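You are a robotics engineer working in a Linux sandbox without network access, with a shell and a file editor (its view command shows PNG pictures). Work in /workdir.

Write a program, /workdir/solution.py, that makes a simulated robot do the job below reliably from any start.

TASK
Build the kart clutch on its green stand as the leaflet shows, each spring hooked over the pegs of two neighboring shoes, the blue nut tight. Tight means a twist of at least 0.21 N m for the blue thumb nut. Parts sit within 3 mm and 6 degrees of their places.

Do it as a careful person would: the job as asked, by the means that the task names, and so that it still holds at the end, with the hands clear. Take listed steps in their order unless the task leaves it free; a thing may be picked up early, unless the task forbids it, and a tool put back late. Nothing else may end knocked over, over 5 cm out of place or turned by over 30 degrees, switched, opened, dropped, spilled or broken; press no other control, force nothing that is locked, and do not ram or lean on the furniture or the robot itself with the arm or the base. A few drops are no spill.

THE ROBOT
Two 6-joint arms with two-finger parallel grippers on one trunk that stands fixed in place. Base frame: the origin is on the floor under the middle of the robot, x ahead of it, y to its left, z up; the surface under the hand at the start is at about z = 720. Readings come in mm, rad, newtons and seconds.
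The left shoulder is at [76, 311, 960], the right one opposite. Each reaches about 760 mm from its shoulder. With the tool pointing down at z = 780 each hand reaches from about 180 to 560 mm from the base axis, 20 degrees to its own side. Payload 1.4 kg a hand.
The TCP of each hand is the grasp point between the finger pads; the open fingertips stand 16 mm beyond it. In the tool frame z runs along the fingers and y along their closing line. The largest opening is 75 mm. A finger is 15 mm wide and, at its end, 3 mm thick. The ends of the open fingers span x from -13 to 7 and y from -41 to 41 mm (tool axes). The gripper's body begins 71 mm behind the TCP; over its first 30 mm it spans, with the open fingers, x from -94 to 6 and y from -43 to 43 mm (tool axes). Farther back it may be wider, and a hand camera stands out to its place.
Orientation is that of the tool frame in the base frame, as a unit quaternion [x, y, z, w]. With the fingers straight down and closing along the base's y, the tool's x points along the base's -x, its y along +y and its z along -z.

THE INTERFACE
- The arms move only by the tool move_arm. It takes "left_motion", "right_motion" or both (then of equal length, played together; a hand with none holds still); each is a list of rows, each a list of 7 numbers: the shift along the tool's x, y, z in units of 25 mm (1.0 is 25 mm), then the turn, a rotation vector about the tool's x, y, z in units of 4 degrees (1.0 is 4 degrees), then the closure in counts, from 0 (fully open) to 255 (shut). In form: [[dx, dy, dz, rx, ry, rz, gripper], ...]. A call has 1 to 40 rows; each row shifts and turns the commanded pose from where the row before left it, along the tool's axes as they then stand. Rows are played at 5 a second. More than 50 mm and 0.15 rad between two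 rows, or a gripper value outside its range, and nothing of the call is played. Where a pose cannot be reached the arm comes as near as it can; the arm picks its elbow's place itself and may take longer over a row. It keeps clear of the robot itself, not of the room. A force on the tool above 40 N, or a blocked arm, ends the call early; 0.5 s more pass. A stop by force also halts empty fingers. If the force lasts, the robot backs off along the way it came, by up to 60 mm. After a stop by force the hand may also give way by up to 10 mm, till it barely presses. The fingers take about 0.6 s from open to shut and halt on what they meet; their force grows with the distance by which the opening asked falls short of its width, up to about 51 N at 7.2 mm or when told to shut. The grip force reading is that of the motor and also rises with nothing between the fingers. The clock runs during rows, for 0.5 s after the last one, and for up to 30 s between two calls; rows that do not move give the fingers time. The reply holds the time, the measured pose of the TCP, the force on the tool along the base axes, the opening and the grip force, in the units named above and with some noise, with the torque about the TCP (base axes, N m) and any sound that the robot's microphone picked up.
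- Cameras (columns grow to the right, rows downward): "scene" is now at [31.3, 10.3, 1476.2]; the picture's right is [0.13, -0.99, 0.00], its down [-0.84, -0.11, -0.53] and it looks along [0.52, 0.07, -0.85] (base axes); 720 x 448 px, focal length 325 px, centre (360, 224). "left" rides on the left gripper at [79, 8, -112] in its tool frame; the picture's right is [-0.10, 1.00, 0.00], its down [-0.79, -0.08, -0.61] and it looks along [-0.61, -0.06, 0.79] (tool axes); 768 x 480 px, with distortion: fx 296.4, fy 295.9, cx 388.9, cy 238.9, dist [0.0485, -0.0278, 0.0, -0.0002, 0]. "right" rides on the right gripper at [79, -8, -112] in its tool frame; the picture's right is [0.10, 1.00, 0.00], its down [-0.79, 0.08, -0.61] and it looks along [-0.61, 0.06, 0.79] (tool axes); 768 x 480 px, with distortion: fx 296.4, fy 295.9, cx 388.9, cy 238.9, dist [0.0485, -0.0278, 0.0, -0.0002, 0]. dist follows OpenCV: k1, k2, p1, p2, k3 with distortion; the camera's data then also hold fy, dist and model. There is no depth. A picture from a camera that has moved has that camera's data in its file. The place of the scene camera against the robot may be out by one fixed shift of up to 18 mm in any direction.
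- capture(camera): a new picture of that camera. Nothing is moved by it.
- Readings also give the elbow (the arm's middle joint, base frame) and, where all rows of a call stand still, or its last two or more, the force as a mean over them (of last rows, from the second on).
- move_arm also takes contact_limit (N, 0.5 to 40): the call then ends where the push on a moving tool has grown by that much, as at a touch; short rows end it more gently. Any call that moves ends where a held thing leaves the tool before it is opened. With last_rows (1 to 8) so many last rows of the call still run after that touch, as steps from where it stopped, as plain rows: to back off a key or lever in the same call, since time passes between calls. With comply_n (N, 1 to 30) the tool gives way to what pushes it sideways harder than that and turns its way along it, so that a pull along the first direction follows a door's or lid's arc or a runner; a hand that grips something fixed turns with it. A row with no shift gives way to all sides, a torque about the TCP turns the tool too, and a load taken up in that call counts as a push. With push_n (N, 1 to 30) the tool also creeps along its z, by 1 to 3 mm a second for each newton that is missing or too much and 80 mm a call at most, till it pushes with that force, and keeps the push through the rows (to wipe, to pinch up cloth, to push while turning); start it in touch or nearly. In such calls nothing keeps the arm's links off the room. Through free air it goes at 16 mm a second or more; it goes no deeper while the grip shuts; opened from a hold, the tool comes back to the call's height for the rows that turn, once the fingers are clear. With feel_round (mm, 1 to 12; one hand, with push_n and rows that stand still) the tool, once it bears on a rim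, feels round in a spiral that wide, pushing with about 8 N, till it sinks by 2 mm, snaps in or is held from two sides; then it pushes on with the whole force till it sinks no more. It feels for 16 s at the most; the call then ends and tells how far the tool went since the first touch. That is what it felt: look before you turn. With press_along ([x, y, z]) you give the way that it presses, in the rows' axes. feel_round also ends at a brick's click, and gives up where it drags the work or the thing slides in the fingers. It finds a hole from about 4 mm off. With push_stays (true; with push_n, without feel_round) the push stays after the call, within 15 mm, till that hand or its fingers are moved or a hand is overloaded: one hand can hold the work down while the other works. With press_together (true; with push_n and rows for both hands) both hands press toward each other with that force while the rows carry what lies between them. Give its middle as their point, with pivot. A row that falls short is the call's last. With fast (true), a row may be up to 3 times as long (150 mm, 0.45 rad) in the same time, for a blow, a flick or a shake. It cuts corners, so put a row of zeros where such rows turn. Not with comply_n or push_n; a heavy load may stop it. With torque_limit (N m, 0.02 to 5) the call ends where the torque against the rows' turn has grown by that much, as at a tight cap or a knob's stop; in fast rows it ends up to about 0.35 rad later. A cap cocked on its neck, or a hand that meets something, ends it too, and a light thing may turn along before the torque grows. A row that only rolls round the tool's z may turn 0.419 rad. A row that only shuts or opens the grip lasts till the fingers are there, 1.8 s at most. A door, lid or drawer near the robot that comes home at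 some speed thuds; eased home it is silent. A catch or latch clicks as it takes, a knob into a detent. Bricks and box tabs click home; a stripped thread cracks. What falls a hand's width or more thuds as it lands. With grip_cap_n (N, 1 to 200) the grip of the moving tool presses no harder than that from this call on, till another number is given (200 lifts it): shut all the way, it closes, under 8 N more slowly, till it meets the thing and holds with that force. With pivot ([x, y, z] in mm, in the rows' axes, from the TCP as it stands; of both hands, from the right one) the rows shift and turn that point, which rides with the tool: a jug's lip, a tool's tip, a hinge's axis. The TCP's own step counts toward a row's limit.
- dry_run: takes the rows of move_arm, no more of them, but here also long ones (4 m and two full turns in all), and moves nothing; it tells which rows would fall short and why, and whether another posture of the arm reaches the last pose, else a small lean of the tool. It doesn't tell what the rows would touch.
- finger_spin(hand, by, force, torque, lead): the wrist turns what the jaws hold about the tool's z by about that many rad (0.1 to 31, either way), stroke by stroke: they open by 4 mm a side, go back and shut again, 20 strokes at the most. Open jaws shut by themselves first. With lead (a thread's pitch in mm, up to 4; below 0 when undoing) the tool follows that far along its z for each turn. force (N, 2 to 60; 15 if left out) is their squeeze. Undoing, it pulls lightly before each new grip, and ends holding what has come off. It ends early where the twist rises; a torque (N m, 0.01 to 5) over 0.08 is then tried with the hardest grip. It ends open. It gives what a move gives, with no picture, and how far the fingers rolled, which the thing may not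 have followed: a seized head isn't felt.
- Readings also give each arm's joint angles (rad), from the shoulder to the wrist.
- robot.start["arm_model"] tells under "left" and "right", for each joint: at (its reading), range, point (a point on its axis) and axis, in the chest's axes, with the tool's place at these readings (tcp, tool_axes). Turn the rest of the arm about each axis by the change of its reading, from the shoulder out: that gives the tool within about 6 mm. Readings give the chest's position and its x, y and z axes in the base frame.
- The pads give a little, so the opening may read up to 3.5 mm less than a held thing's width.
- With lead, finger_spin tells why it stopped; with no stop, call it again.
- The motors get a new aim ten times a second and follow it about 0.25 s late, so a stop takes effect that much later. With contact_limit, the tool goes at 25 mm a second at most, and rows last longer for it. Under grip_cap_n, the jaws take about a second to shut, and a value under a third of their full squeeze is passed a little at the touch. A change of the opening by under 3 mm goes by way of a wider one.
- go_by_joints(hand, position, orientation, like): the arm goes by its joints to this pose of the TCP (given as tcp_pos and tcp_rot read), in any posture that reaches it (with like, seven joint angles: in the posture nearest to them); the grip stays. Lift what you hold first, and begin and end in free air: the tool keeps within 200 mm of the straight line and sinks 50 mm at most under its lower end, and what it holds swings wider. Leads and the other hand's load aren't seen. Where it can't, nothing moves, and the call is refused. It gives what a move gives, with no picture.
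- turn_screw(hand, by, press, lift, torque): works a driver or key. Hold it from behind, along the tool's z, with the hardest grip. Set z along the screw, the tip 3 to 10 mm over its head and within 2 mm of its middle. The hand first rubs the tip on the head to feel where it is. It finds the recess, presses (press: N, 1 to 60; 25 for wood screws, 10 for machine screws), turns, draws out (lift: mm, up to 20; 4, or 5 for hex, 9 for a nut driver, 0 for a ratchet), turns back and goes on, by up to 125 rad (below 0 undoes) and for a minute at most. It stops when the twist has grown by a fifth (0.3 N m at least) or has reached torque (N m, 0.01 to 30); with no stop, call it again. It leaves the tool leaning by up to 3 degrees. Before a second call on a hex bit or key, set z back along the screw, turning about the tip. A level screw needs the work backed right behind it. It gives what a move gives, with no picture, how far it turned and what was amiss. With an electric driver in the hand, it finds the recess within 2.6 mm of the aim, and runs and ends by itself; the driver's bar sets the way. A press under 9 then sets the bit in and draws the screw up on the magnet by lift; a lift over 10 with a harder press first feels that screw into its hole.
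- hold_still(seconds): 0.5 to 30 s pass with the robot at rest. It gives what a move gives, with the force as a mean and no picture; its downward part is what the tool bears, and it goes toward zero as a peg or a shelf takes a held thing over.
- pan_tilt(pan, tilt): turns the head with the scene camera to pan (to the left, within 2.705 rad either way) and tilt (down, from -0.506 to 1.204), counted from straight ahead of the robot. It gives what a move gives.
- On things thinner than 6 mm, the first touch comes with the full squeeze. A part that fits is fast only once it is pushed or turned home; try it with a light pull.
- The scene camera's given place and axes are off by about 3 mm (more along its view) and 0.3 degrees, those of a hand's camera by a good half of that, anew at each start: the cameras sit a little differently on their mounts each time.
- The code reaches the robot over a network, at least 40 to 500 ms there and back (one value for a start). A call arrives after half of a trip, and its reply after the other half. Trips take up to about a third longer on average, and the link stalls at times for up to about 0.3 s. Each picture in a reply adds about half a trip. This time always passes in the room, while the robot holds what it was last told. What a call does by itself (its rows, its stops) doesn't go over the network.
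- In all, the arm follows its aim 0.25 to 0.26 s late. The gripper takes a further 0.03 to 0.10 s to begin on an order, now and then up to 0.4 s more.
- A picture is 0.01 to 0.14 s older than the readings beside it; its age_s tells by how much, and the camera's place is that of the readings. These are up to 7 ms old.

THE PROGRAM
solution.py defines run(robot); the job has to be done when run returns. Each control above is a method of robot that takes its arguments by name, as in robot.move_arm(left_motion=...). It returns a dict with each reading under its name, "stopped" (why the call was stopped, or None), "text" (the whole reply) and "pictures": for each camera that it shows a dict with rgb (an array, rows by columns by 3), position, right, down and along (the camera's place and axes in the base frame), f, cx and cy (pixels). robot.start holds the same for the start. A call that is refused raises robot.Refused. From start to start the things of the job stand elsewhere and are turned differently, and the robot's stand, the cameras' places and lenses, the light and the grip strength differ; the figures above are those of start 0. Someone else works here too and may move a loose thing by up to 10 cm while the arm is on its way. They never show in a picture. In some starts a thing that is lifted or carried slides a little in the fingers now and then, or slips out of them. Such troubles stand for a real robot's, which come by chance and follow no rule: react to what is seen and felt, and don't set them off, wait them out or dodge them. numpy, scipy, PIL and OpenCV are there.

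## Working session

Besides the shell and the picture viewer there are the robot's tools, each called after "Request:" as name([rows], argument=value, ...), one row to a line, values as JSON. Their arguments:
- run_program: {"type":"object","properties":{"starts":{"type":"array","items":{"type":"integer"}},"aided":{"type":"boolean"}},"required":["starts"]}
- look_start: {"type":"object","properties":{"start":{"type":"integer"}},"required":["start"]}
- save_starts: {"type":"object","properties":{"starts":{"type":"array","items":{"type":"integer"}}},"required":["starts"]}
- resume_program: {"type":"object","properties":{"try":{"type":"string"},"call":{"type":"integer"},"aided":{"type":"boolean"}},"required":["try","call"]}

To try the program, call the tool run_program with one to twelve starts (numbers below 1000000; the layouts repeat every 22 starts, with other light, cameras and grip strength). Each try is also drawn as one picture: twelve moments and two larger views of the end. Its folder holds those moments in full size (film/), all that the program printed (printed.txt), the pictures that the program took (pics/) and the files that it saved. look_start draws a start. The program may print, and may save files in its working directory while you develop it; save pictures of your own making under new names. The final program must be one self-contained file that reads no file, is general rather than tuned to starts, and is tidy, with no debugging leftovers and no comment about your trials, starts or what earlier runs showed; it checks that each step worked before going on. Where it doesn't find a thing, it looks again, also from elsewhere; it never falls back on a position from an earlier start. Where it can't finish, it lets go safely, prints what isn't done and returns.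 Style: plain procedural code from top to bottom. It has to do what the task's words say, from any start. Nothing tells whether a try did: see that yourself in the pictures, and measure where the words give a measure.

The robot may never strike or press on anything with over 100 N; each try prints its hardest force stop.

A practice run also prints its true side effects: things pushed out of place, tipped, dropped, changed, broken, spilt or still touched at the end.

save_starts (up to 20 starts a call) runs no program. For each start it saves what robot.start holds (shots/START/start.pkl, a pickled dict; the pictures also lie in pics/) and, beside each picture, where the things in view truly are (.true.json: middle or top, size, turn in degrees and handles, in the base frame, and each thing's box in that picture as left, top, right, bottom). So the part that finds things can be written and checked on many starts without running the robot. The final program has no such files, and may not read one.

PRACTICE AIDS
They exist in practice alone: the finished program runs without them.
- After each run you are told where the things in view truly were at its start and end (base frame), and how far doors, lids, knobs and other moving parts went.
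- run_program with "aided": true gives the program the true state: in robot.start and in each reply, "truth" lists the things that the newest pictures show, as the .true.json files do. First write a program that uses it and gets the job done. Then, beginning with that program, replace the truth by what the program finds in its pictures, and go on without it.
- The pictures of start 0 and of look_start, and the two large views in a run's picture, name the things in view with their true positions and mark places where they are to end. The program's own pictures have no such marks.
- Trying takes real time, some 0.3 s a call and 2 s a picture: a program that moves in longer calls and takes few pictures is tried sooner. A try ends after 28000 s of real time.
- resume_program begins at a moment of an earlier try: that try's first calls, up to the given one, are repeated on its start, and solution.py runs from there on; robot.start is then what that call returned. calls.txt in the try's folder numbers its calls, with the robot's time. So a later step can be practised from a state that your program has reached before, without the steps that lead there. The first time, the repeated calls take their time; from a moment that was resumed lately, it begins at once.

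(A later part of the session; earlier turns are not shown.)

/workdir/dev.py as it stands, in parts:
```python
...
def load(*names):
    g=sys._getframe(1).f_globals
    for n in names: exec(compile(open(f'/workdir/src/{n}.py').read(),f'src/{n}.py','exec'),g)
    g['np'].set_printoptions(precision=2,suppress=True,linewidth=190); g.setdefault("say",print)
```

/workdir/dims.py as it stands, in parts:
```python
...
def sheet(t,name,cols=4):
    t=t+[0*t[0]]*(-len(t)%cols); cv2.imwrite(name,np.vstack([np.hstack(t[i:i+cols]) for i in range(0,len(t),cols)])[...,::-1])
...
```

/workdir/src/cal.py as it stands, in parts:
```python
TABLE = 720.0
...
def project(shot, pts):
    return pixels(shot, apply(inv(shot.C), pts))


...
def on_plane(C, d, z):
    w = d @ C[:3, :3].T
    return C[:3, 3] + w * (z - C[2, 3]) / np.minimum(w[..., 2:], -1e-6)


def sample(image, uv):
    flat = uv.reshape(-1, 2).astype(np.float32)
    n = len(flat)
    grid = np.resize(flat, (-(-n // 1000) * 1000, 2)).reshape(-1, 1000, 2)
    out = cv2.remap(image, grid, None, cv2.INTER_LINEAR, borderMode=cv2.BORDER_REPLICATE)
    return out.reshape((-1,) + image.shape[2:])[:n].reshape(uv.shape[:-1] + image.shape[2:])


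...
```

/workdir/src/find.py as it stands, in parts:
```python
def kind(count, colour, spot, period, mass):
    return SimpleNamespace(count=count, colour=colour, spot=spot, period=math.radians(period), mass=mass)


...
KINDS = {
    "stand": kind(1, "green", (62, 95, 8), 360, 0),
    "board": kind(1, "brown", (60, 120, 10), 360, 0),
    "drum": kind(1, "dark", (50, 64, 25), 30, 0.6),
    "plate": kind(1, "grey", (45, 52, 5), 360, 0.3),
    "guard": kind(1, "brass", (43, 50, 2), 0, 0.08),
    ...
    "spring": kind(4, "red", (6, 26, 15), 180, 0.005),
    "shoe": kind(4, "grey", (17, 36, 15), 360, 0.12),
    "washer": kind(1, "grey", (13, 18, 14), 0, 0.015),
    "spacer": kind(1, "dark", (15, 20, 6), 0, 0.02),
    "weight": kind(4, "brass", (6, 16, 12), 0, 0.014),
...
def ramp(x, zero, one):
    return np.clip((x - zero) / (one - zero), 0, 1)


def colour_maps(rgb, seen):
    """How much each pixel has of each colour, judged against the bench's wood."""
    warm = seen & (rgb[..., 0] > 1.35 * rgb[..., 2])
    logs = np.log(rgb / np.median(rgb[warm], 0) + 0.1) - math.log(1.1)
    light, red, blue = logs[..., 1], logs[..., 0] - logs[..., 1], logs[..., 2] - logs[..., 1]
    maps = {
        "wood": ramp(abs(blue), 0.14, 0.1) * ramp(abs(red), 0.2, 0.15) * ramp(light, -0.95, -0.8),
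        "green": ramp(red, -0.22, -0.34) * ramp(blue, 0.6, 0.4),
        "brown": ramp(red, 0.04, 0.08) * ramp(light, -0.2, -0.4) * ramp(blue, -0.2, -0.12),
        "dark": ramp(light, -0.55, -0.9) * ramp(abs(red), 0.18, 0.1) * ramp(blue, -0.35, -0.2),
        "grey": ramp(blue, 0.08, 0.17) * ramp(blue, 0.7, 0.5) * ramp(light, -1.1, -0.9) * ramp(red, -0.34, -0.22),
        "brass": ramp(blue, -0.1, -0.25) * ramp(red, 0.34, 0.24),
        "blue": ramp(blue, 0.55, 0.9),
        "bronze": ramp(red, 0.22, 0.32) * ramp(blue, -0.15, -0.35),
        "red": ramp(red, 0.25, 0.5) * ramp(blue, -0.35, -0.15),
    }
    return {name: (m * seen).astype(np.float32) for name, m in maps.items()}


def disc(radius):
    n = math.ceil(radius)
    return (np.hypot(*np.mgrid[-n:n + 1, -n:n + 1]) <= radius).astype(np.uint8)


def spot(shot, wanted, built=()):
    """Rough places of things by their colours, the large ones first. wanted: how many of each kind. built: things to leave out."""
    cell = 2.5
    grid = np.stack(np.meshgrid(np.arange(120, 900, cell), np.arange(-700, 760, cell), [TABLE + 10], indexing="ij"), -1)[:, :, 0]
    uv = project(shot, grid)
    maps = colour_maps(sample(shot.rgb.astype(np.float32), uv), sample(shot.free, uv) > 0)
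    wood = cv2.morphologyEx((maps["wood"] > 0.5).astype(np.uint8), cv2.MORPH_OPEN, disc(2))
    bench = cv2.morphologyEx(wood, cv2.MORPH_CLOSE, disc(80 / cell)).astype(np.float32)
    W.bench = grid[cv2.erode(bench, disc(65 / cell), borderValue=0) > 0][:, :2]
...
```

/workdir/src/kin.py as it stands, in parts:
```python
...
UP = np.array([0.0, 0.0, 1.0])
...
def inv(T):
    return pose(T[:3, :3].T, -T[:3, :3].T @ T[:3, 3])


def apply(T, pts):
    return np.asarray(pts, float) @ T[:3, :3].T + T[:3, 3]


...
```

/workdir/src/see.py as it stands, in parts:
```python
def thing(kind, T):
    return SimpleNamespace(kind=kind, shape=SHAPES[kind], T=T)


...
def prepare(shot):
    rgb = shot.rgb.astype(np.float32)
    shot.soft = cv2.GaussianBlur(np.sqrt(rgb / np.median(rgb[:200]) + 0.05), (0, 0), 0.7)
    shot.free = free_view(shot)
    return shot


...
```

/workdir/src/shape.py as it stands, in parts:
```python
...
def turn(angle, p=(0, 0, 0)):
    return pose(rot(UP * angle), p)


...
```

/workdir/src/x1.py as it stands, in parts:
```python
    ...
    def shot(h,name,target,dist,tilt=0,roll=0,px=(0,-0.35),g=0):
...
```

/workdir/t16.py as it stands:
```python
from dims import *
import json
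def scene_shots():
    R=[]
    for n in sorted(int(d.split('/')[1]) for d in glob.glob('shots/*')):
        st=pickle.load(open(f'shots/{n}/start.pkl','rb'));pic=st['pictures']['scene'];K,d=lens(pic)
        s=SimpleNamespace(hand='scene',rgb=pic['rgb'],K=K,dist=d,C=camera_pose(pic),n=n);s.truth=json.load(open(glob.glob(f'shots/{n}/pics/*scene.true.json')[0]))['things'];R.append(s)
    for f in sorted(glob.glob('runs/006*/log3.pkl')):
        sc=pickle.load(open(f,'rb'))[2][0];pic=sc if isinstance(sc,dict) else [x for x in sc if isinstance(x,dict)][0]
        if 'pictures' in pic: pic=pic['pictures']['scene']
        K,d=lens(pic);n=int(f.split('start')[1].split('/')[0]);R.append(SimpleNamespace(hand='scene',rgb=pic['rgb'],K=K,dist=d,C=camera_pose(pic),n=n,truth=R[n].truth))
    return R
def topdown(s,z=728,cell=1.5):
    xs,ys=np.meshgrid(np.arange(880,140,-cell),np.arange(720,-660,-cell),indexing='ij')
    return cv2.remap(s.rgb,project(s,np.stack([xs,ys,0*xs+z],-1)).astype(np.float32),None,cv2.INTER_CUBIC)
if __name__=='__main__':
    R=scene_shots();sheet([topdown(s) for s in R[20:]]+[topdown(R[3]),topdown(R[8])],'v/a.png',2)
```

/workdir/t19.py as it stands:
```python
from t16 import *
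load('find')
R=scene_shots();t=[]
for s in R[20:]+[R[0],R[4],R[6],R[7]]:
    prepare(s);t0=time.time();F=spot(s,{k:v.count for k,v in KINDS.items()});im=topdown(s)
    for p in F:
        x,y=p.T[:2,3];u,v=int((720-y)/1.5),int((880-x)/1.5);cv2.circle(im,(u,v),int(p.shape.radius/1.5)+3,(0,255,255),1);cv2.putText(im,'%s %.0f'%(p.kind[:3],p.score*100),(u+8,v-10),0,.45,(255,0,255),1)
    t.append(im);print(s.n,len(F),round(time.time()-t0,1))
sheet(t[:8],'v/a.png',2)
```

View /workdir/v/a.png

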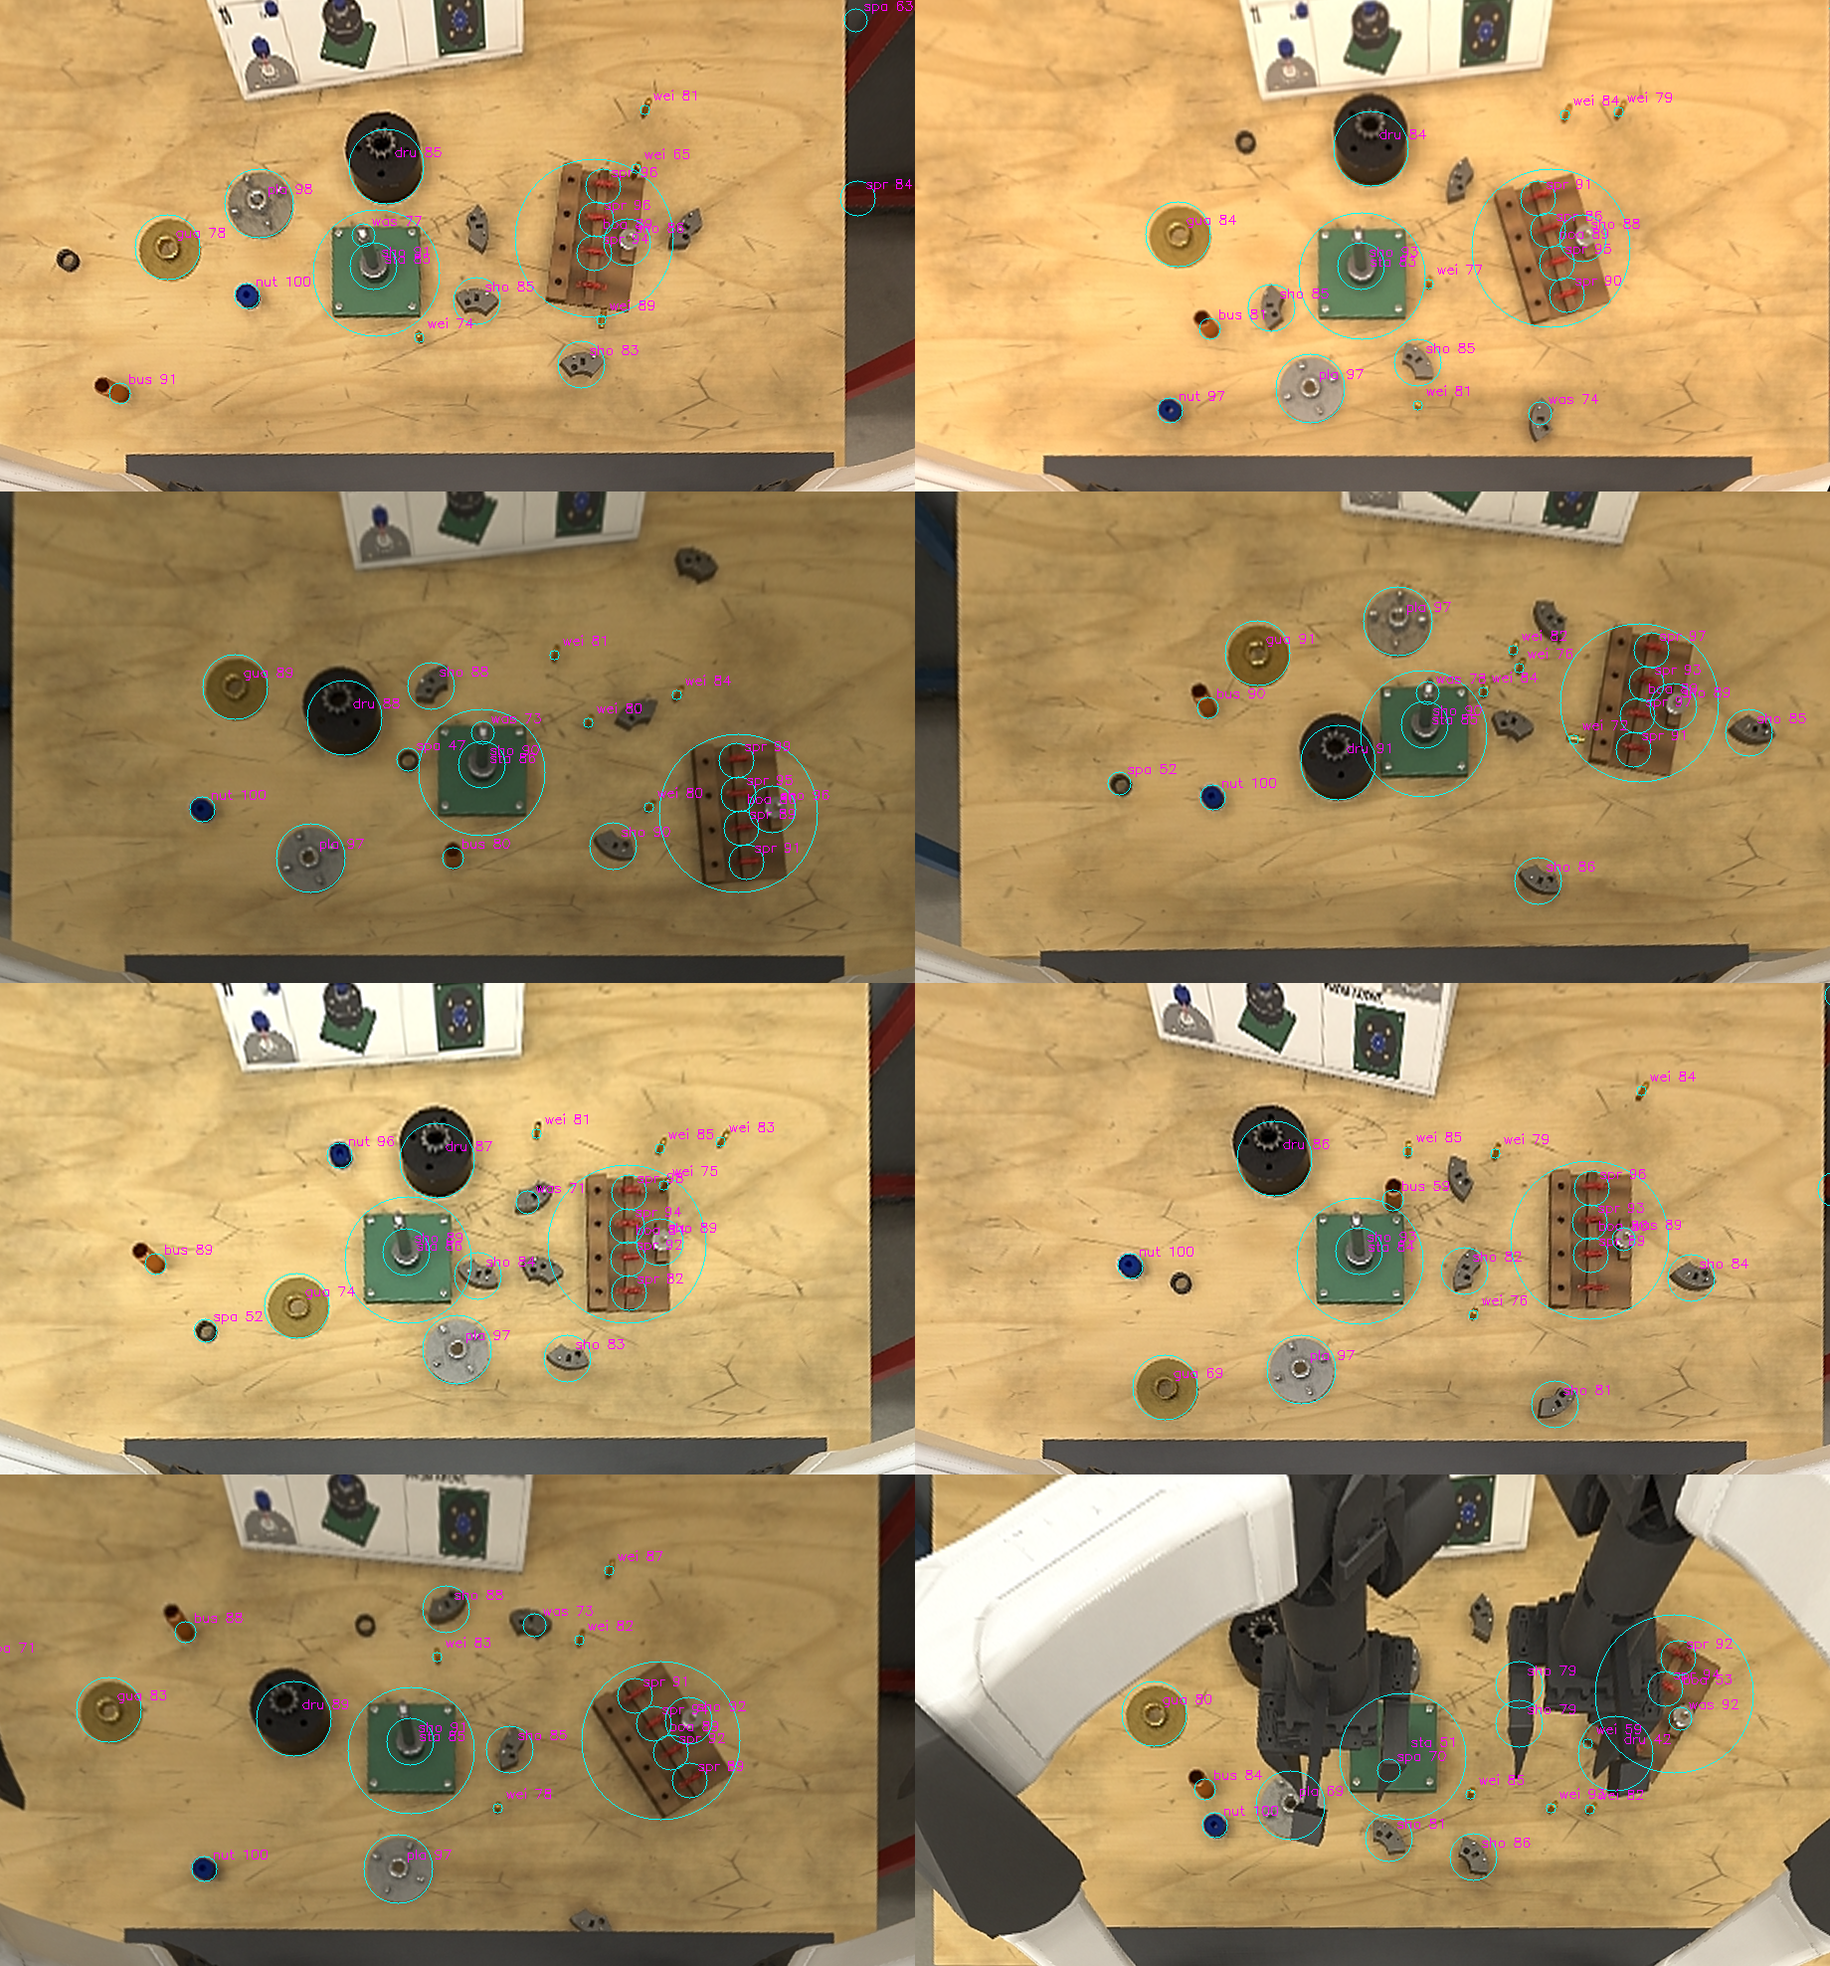

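```bash
cd /workdir && python3 - <<'E'
s=open('src/find.py').read()
s=s.replace('''    "shoe": kind(4, "grey", (17, 36, 15), 360, 0.12),
    "washer": kind(1, "grey", (13, 18, 14), 0, 0.015),
''','''    "shoe": kind(4, "grey", (25, 36, 15), 360, 0.12),
    "washer": kind(1, "grey", (14, 18, 14), 0, 0.015),
''')
a=s.index('def spot(')
s=s[:a]+'''def spot(shot, wanted, built):
    """Rough places of things by their colours, the large ones first. wanted: how many of each kind. built: things to leave out."""
    cell = 2.5
    grid = np.stack(np.meshgrid(np.arange(60, 960, cell), np.arange(-800, 860, cell), [TABLE + 10], indexing="ij"), -1)[:, :, 0]
    uv = project(shot, grid)
    maps = colour_maps(sample(shot.rgb.astype(np.float32), uv), sample(shot.free, uv) > 0)
    wood = cv2.morphologyEx((maps["wood"] > 0.5).astype(np.uint8), cv2.MORPH_OPEN, disc(4))
    bench = cv2.morphologyEx(wood, cv2.MORPH_CLOSE, disc(75 / cell), borderValue=0)
    inland = grid[cv2.erode(bench, disc(65 / cell), borderValue=0) > 0]
    bench[np.hypot(grid[..., 0] - 60, abs(grid[..., 1]) - 300) > 790] = 0
    found = []
    for name, sort in KINDS.items():
        inner, outer, height = sort.spot
        for _ in range(wanted.get(name, 0)):
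            for part in built + found:
                if part.kind != "board":
                    outline = part.shape.points[part.shape.points[:, 2] > 9 * (part.kind == "stand")]
                    outline = on_plane(shot.C, apply(inv(shot.C) @ part.T, outline * ([1.2, 1.2, 1] if part.kind != "spring" else 0.5)), TABLE + 10)
                    cv2.fillConvexPoly(bench, cv2.convexHull(np.round((outline - grid[0, 0])[:, 1::-1] / cell).astype(np.int32)), 0)
            patch = maps[sort.colour] * bench
            within, beyond = disc(inner / cell), disc(outer / cell + 3) - np.pad(disc(outer / cell), 3)
            score = cv2.filter2D(patch, -1, within / within.sum()) - cv2.filter2D(patch, -1, beyond / beyond.sum())
            best = np.unravel_index(score.argmax(), score.shape)
            if score[best] < 0.2:
                break
            centre = grid[best]
            for _ in range(3):
                near = np.linalg.norm(grid - centre, axis=-1) < outer
                centre = np.average(grid[near], 0, patch[near] + 1e-6)
            maps[sort.colour][near] = 0
            found.append(thing(name, turn(0, on_plane(shot.C, apply(inv(shot.C), centre), TABLE + height) - height * UP)))
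            found[-1].score = score[best]  #D
    return found, inland
'''
open('src/find.py','w').write(s)
E
sed -i 's/F=spot(s,{k:v.count for k,v in KINDS.items()})/F=spot(s,{k:v.count for k,v in KINDS.items()},[])[0]/; s/R\[4\],R\[6\],R\[7\]/R[6]/' t19.py; python3 t19.py
```

```text
1 21 1.9
11 21 1.9
14 21 1.8
17 21 1.9
2 21 1.6
5 21 1.5
0 21 1.5
6 20 1.4
```

View /workdir/v/a.png

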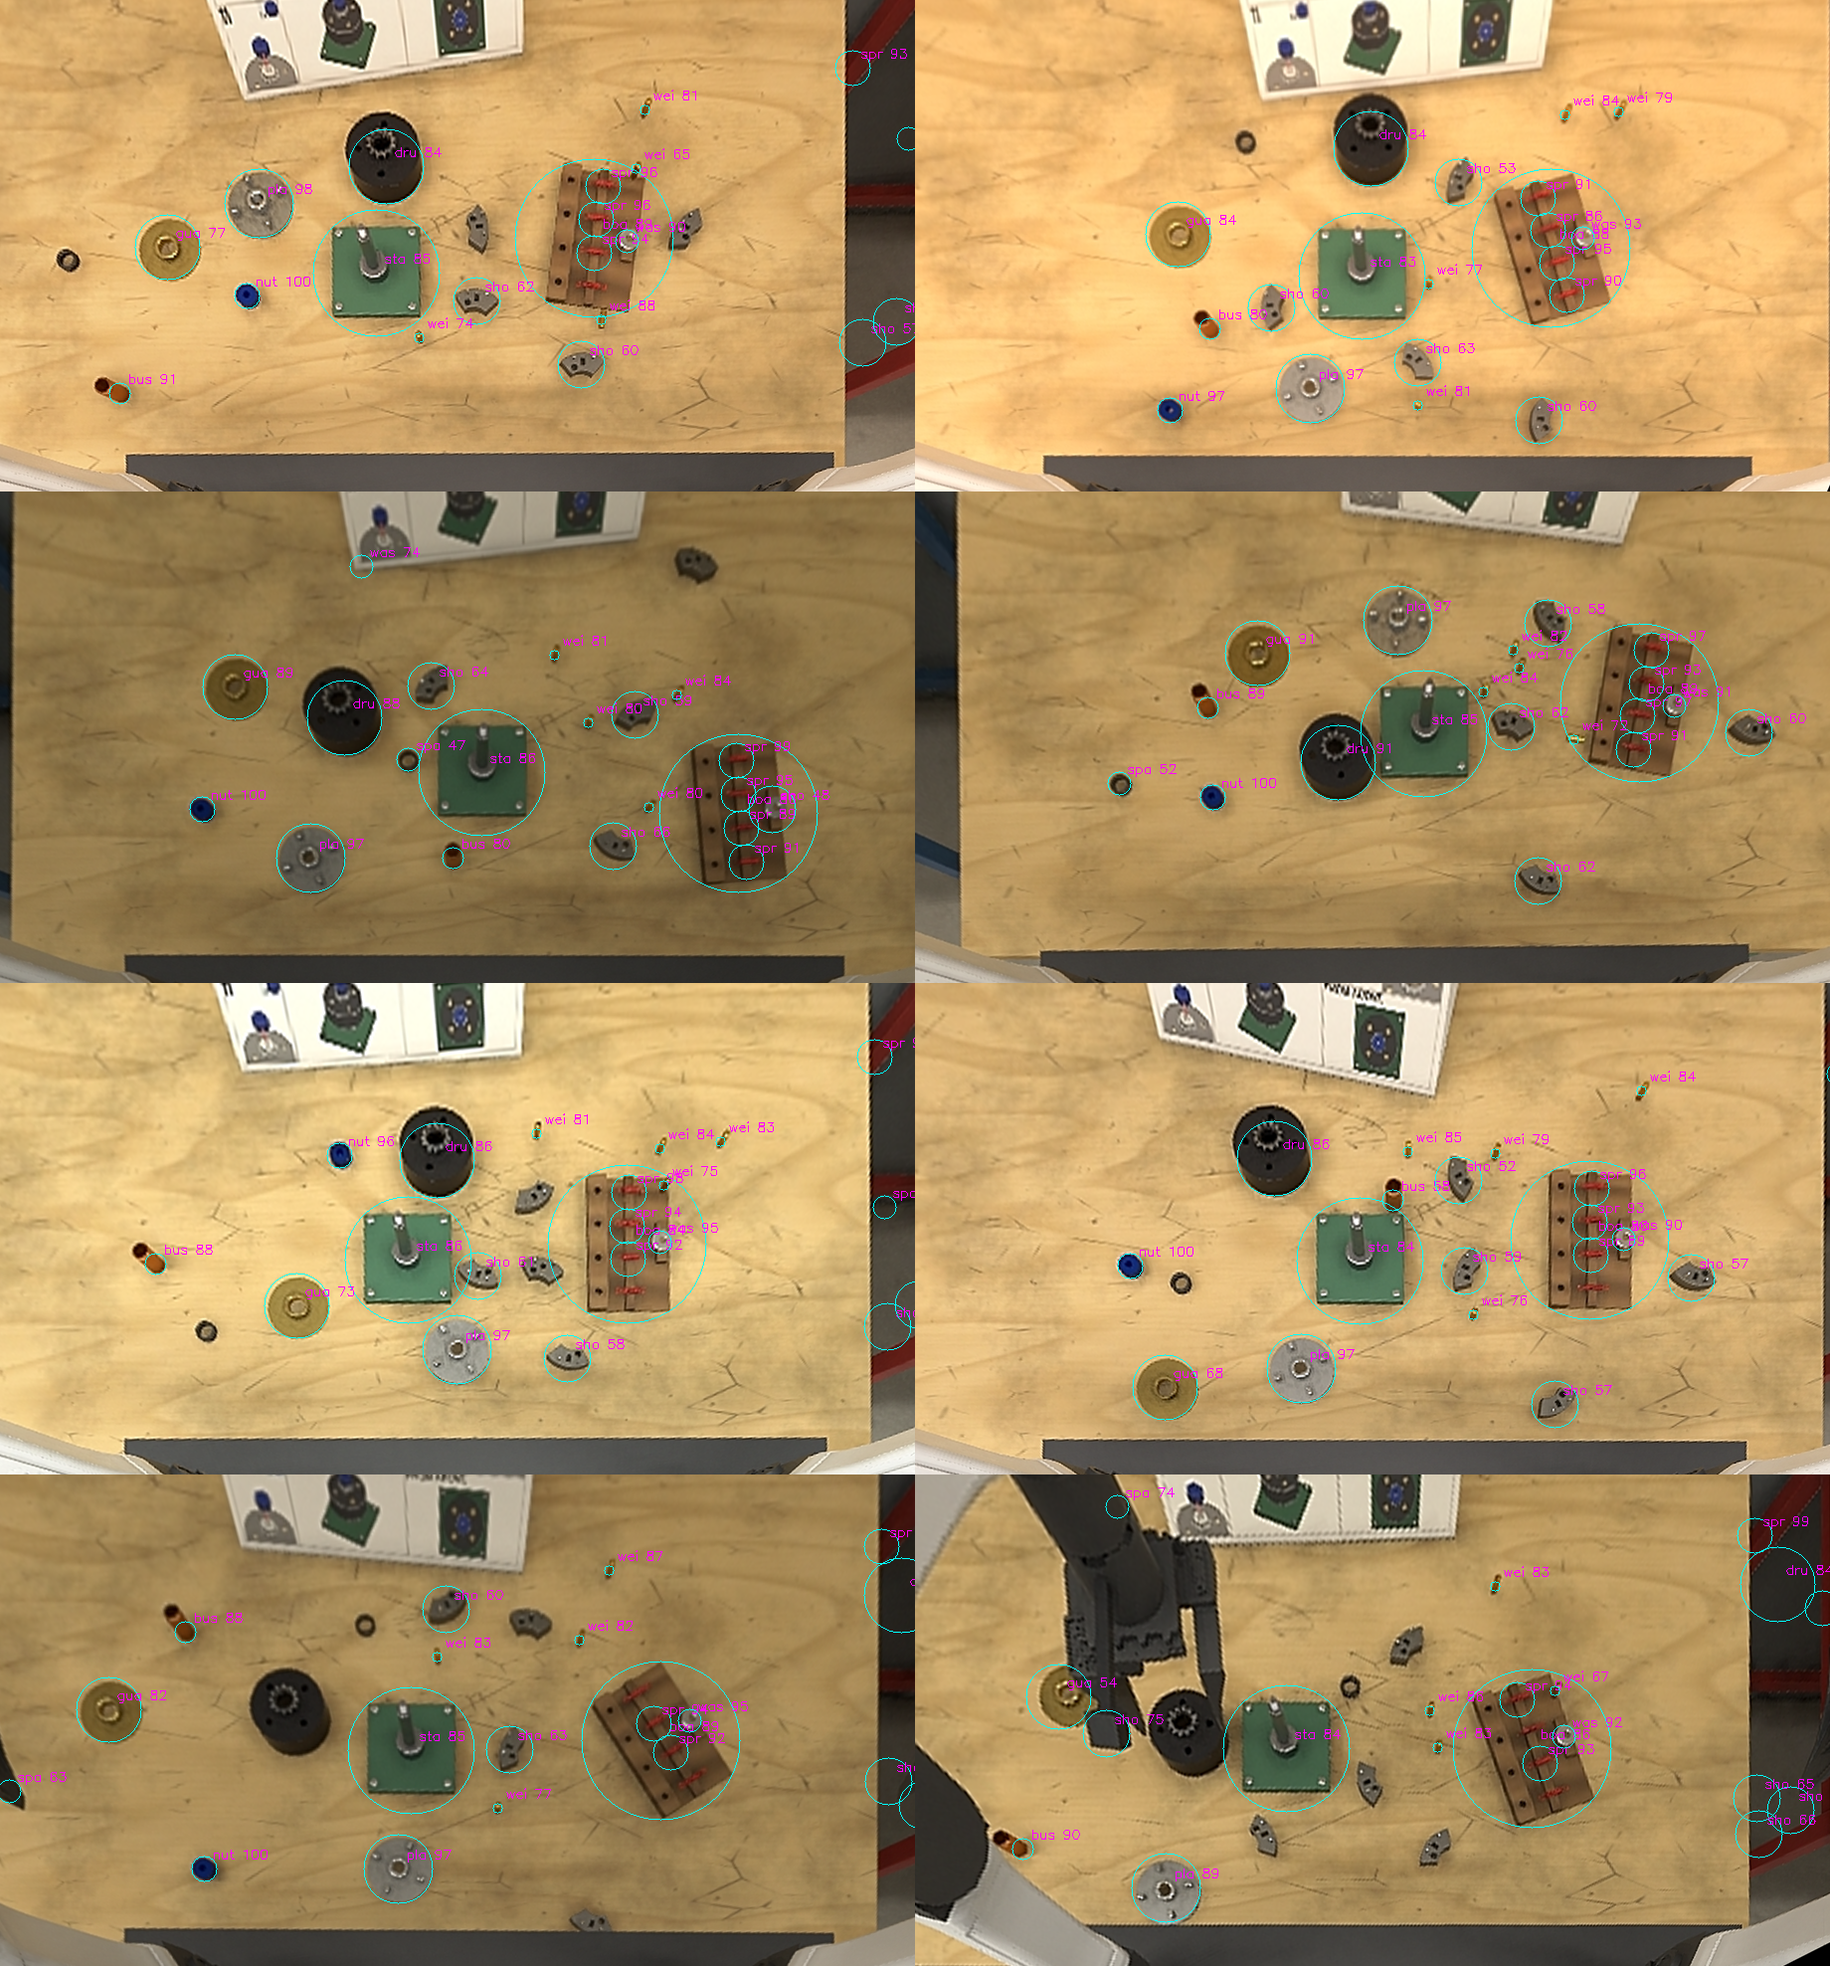

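```bash
cd /workdir && python3 - <<'E'
s=open('src/find.py').read()
s=s.replace('''    bench = cv2.morphologyEx(wood, cv2''','''    labels = cv2.connectedComponents(wood)[1]
    wood = (labels == 1 + np.bincount(labels.ravel())[1:].argmax()).astype(np.uint8)
    bench = cv2.morphologyEx(wood, cv2''')
s=s.replace('- cv2.filter2D(patch, -1, beyond / beyond.sum())','- 0.7 * cv2.filter2D(maps[sort.colour], -1, beyond / beyond.sum())')
s=s.replace('ramp(light, -1.1, -0.9) * ramp(red, -0.34, -0.22),','ramp(light, -1.3, -1.1) * ramp(red, -0.34, -0.22),\n        "steel": ramp(blue, 0.08, 0.17) * ramp(light, -0.8, -0.5) * ramp(red, -0.34, -0.22),')
s=s.replace('"washer": kind(1, "grey"','"washer": kind(1, "steel"')
s=s.replace('''            maps[sort.colour][near] = 0
''','''            for colour in (sort.colour, "grey", "steel", "dark") if name in ("drum", "plate", "shoe") else (sort.colour,):
                maps[colour][near] = 0
''')
s=s.replace('"shoe": kind(4, "grey", (25, 36, 15)','"shoe": kind(4, "grey", (27, 38, 15)')
open('src/find.py','w').write(s)
E
cat > t20.py <<'E'
from t16 import *
load('find')
R=scene_shots();nm={'spacer':'spacer','plate':'plate','shoe':'shoe','weight':'weight','spring':'spring','bush':'bush','guard':'guard','drum':'drum','washer':'washer','nut':'nut'}
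for s in R[20:]+[R[0]]:
    prepare(s);F=spot(s,{k:v.count for k,v in KINDS.items()},[])[0];o=[]
    for t in s.truth:
        k=t['name'].split()[-1];d=[(np.linalg.norm(p.T[:2,3]-t['centre'][:2]),p.score) for p in F if p.kind==k] or [(99,0)];o.append('%s %.0f/%.0f'%(k[:3],min(d)[0],100*min(d)[1]))
    print(s.n,len(F),' '.join(o))
E
python3 t20.py
```

```text
1 21 spa 12/45 pla 12/98 sho 13/50 wei 10/74 spr 12/82 sho 11/55 wei 8/89 spr 14/94 sho 12/57 wei 25/66 spr 15/96 sho 10/51 wei 20/81 spr 16/96 bus 7/92 gua 11/77
11 21 spa 10/53 pla 5/97 sho 6/55 wei 17/84 spr 10/90 sho 7/55 wei 10/77 spr 11/95 sho 11/49 wei 18/80 spr 13/86 sho 8/57 wei 7/81 spr 12/92 bus 6/81 gua 9/84
14 21 spa 5/47 pla 3/97 sho 11/61 wei 16/84 spr 21/91 sho 11/55 wei 11/81 spr 18/89 sho 4/59 wei 12/80 spr 16/95 sho 230/55 wei 14/80 spr 19/99 bus 5/80 gua 2/89
17 21 spa 9/52 pla 11/97 sho 9/58 spr 12/91 sho 9/52 spr 13/97 sho 5/58 wei 7/72 spr 14/93 sho 11/56 spr 15/97 bus 8/91 gua 9/91 dru 6/91 was 13/93 nut 9/100
2 21 spa 8/52 pla 6/97 sho 6/51 wei 11/76 spr 7/82 sho 6/53 spr 7/92 sho 6/56 wei 8/83 spr 7/94 sho 4/54 spr 7/98 bus 9/91 gua 8/73 dru 6/88 was 7/95
5 21 spa 6/48 pla 3/97 sho 4/55 spr 5/82 sho 5/53 wei 13/86 spr 6/89 sho 3/48 wei 7/85 spr 5/93 sho 4/52 wei 5/76 spr 8/96 bus 8/60 gua 5/68 dru 5/88
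0 21 spa 513/51 pla 5/97 sho 287/58 wei 11/83 spr 7/89 sho 10/50 wei 13/87 spr 6/92 sho 8/55 wei 6/77 spr 8/94 sho 6/58 wei 11/82 spr 7/91 bus 11/89 gua 13/82
```

```bash
cd /workdir && cat > t21.py <<'E'
from t16 import *
load('find')
R=scene_shots();t=[]
for s in (R[22],R[0]):
    prepare(s);F=spot(s,{k:v.count for k,v in KINDS.items()},[])[0];print([(p.kind,p.T[:2,3].round(),round(p.score,2)) for p in F if p.kind in('shoe','spacer','washer')])
    print([t['centre'] for t in s.truth if 'shoe' in t['name']])
    m=colour_maps(topdown(s).astype(np.float32),np.ones(topdown(s).shape[:2],bool));t+=[(np.stack([m['grey'],m['wood']*.3,m['dark']],-1)*255).astype(np.uint8)]
sheet(t,'v/a.png',2)
E
python3 t21.py
```

```text
[('shoe', array([ 345., -205.]), np.float32(0.61)), ('shoe', array([587.,  69.]), np.float32(0.59)), ('shoe', array([ 543., -238.]), np.float32(0.55)), ('shoe', array([ 401., -445.]), np.float32(0.42)), ('washer', array([767., 174.]), np.float32(0.59)), ('spacer', array([475., 105.]), np.float32(0.47))]
[[349.0, -195.0, 732.0], [542.0, -227.0, 732.0], [585.0, 72.0, 732.0], [761.0, -312.0, 732.0]]
[('shoe', array([465., -48.]), np.float32(0.58)), ('shoe', array([677.,  47.]), np.float32(0.55)), ('shoe', array([654., -79.]), np.float32(0.5)), ('shoe', array([412., 717.]), np.float32(0.42)), ('washer', array([ 509., -320.]), np.float32(0.97)), ('spacer', array([ 429., -295.]), np.float32(0.51))]
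[[203.0, -167.0, 732.0], [645.0, -75.0, 732.0], [670.0, 49.0, 732.0], [459.0, -47.0, 732.0]]
```

View /workdir/v/a.png

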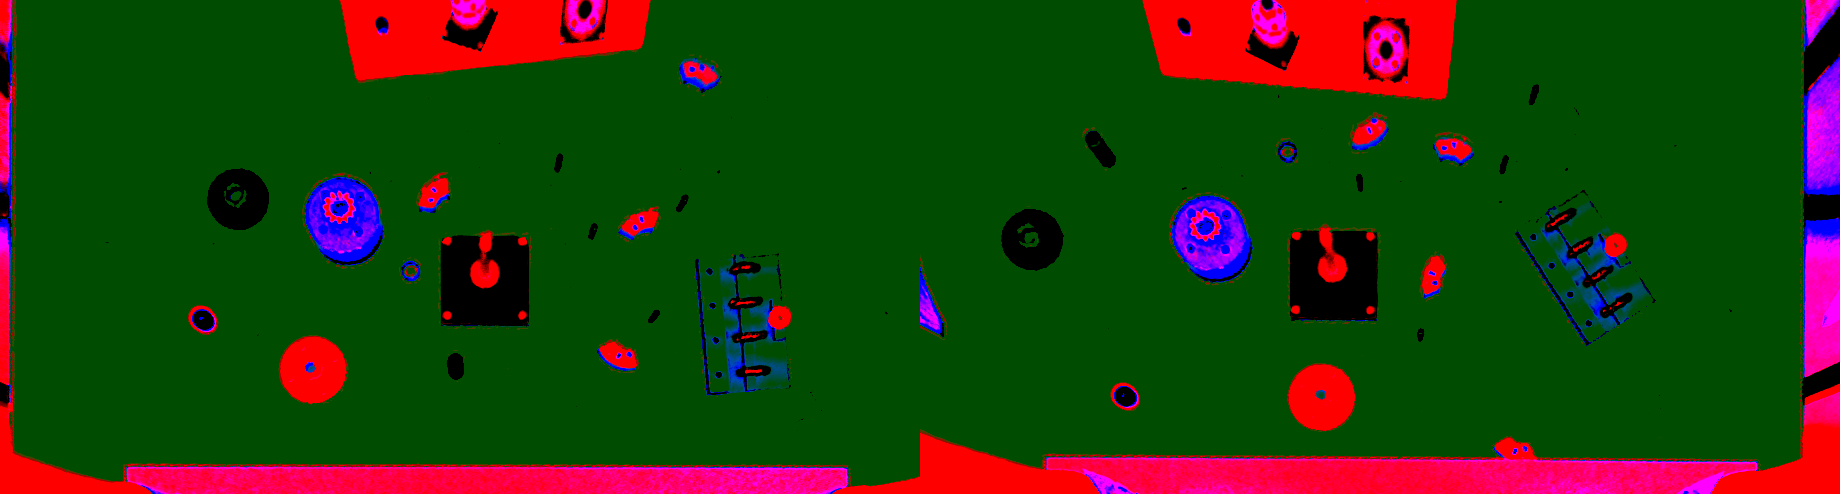

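```bash
cd /workdir && python3 - <<'E'
s=open('src/find.py').read()
s=s.replace('''    "shoe": kind(4, "grey", (27, 38, 15), 360, 0.12),
    "washer": kind(1, "steel", (14, 18, 14), 0, 0.015),
''','''    "washer": kind(1, "steel", (14, 18, 14), 0, 0.015),
    "shoe": kind(4, "grey", (25, 38, 15), 360, 0.12),
''')
s=s.replace('''            best = np.unravel''','''            if name == "spacer":
                score = 1.5 * score - cv2.blur(patch, (3, 3))
            best = np.unravel''')
s=s.replace('''"plate": kind(1, "grey"''','''"plate": kind(1, "grey"''')
s=s.replace('''            for colour in (sort.colour, "grey", "steel", "dark") if name in ("drum", "plate", "shoe") else (sort.colour,):
                maps[colour][near] = 0
''','''            for colour in (sort.colour,) if name in ("stand", "board", "weight") else ("grey", "steel", "dark", sort.colour):
                maps[colour][near] = 0
''')
s=s.replace("- 0.7 * cv2.filter2D(maps","- 0.6 * cv2.filter2D(maps")
open('src/find.py','w').write(s)
E
python3 t20.py; python3 t21.py
```

```text
1 21 spa 12/67 pla 12/98 sho 13/55 wei 10/74 spr 12/82 sho 11/60 wei 8/89 spr 14/94 sho 12/63 wei 25/67 spr 15/96 sho 10/55 wei 20/82 spr 16/96 bus 7/93 gua 11/77
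11 21 spa 10/80 pla 5/97 sho 6/61 wei 17/84 spr 10/90 sho 7/60 wei 10/77 spr 11/95 sho 11/53 wei 18/80 spr 13/86 sho 8/63 wei 7/81 spr 12/92 bus 6/81 gua 9/84
14 21 spa 5/70 pla 3/97 sho 11/66 wei 16/84 spr 21/91 sho 11/60 wei 11/81 spr 18/89 sho 4/65 wei 12/80 spr 16/95 sho 15/46 wei 14/80 spr 19/99 bus 5/80 gua 2/89
17 21 spa 9/77 pla 11/97 sho 9/63 spr 12/91 sho 9/58 spr 13/97 sho 5/63 wei 7/72 spr 14/93 sho 11/60 spr 15/97 bus 8/91 gua 9/91 dru 6/91 was 13/93 nut 9/100
2 21 spa 8/77 pla 6/97 sho 6/57 wei 11/76 spr 7/82 sho 6/58 spr 7/92 sho 6/61 wei 8/83 spr 7/94 sho 4/59 spr 7/98 bus 9/91 gua 8/73 dru 6/89 was 7/96
5 21 spa 6/72 pla 3/97 sho 4/60 spr 5/82 sho 5/58 wei 13/86 spr 6/89 sho 3/53 wei 7/85 spr 5/93 sho 4/58 wei 5/76 spr 8/96 bus 8/60 gua 5/68 dru 5/89
0 21 spa 8/51 pla 5/98 sho 287/63 wei 11/83 spr 7/89 sho 10/56 wei 13/87 spr 6/92 sho 8/61 wei 6/77 spr 8/94 sho 6/63 wei 11/82 spr 7/91 bus 11/89 gua 13/82
[('washer', array([ 401., -445.]), np.float32(0.96)), ('shoe', array([ 345., -205.]), np.float32(0.66)), ('shoe', array([587.,  69.]), np.float32(0.65)), ('shoe', array([ 543., -238.]), np.float32(0.6)), ('shoe', array([ 765., -326.]), np.float32(0.46)), ('spacer', array([475., 105.]), np.float32(0.7))]
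[[349.0, -195.0, 732.0], [542.0, -227.0, 732.0], [585.0, 72.0, 732.0], [761.0, -312.0, 732.0]]
[('washer', array([ 509., -320.]), np.float32(0.97)), ('shoe', array([465., -48.]), np.float32(0.63)), ('shoe', array([677.,  47.]), np.float32(0.61)), ('shoe', array([654., -79.]), np.float32(0.56)), ('shoe', array([412., 717.]), np.float32(0.46)), ('spacer', array([653., 171.]), np.float32(0.51))]
[[203.0, -167.0, 732.0], [645.0, -75.0, 732.0], [670.0, 49.0, 732.0], [459.0, -47.0, 732.0]]
```

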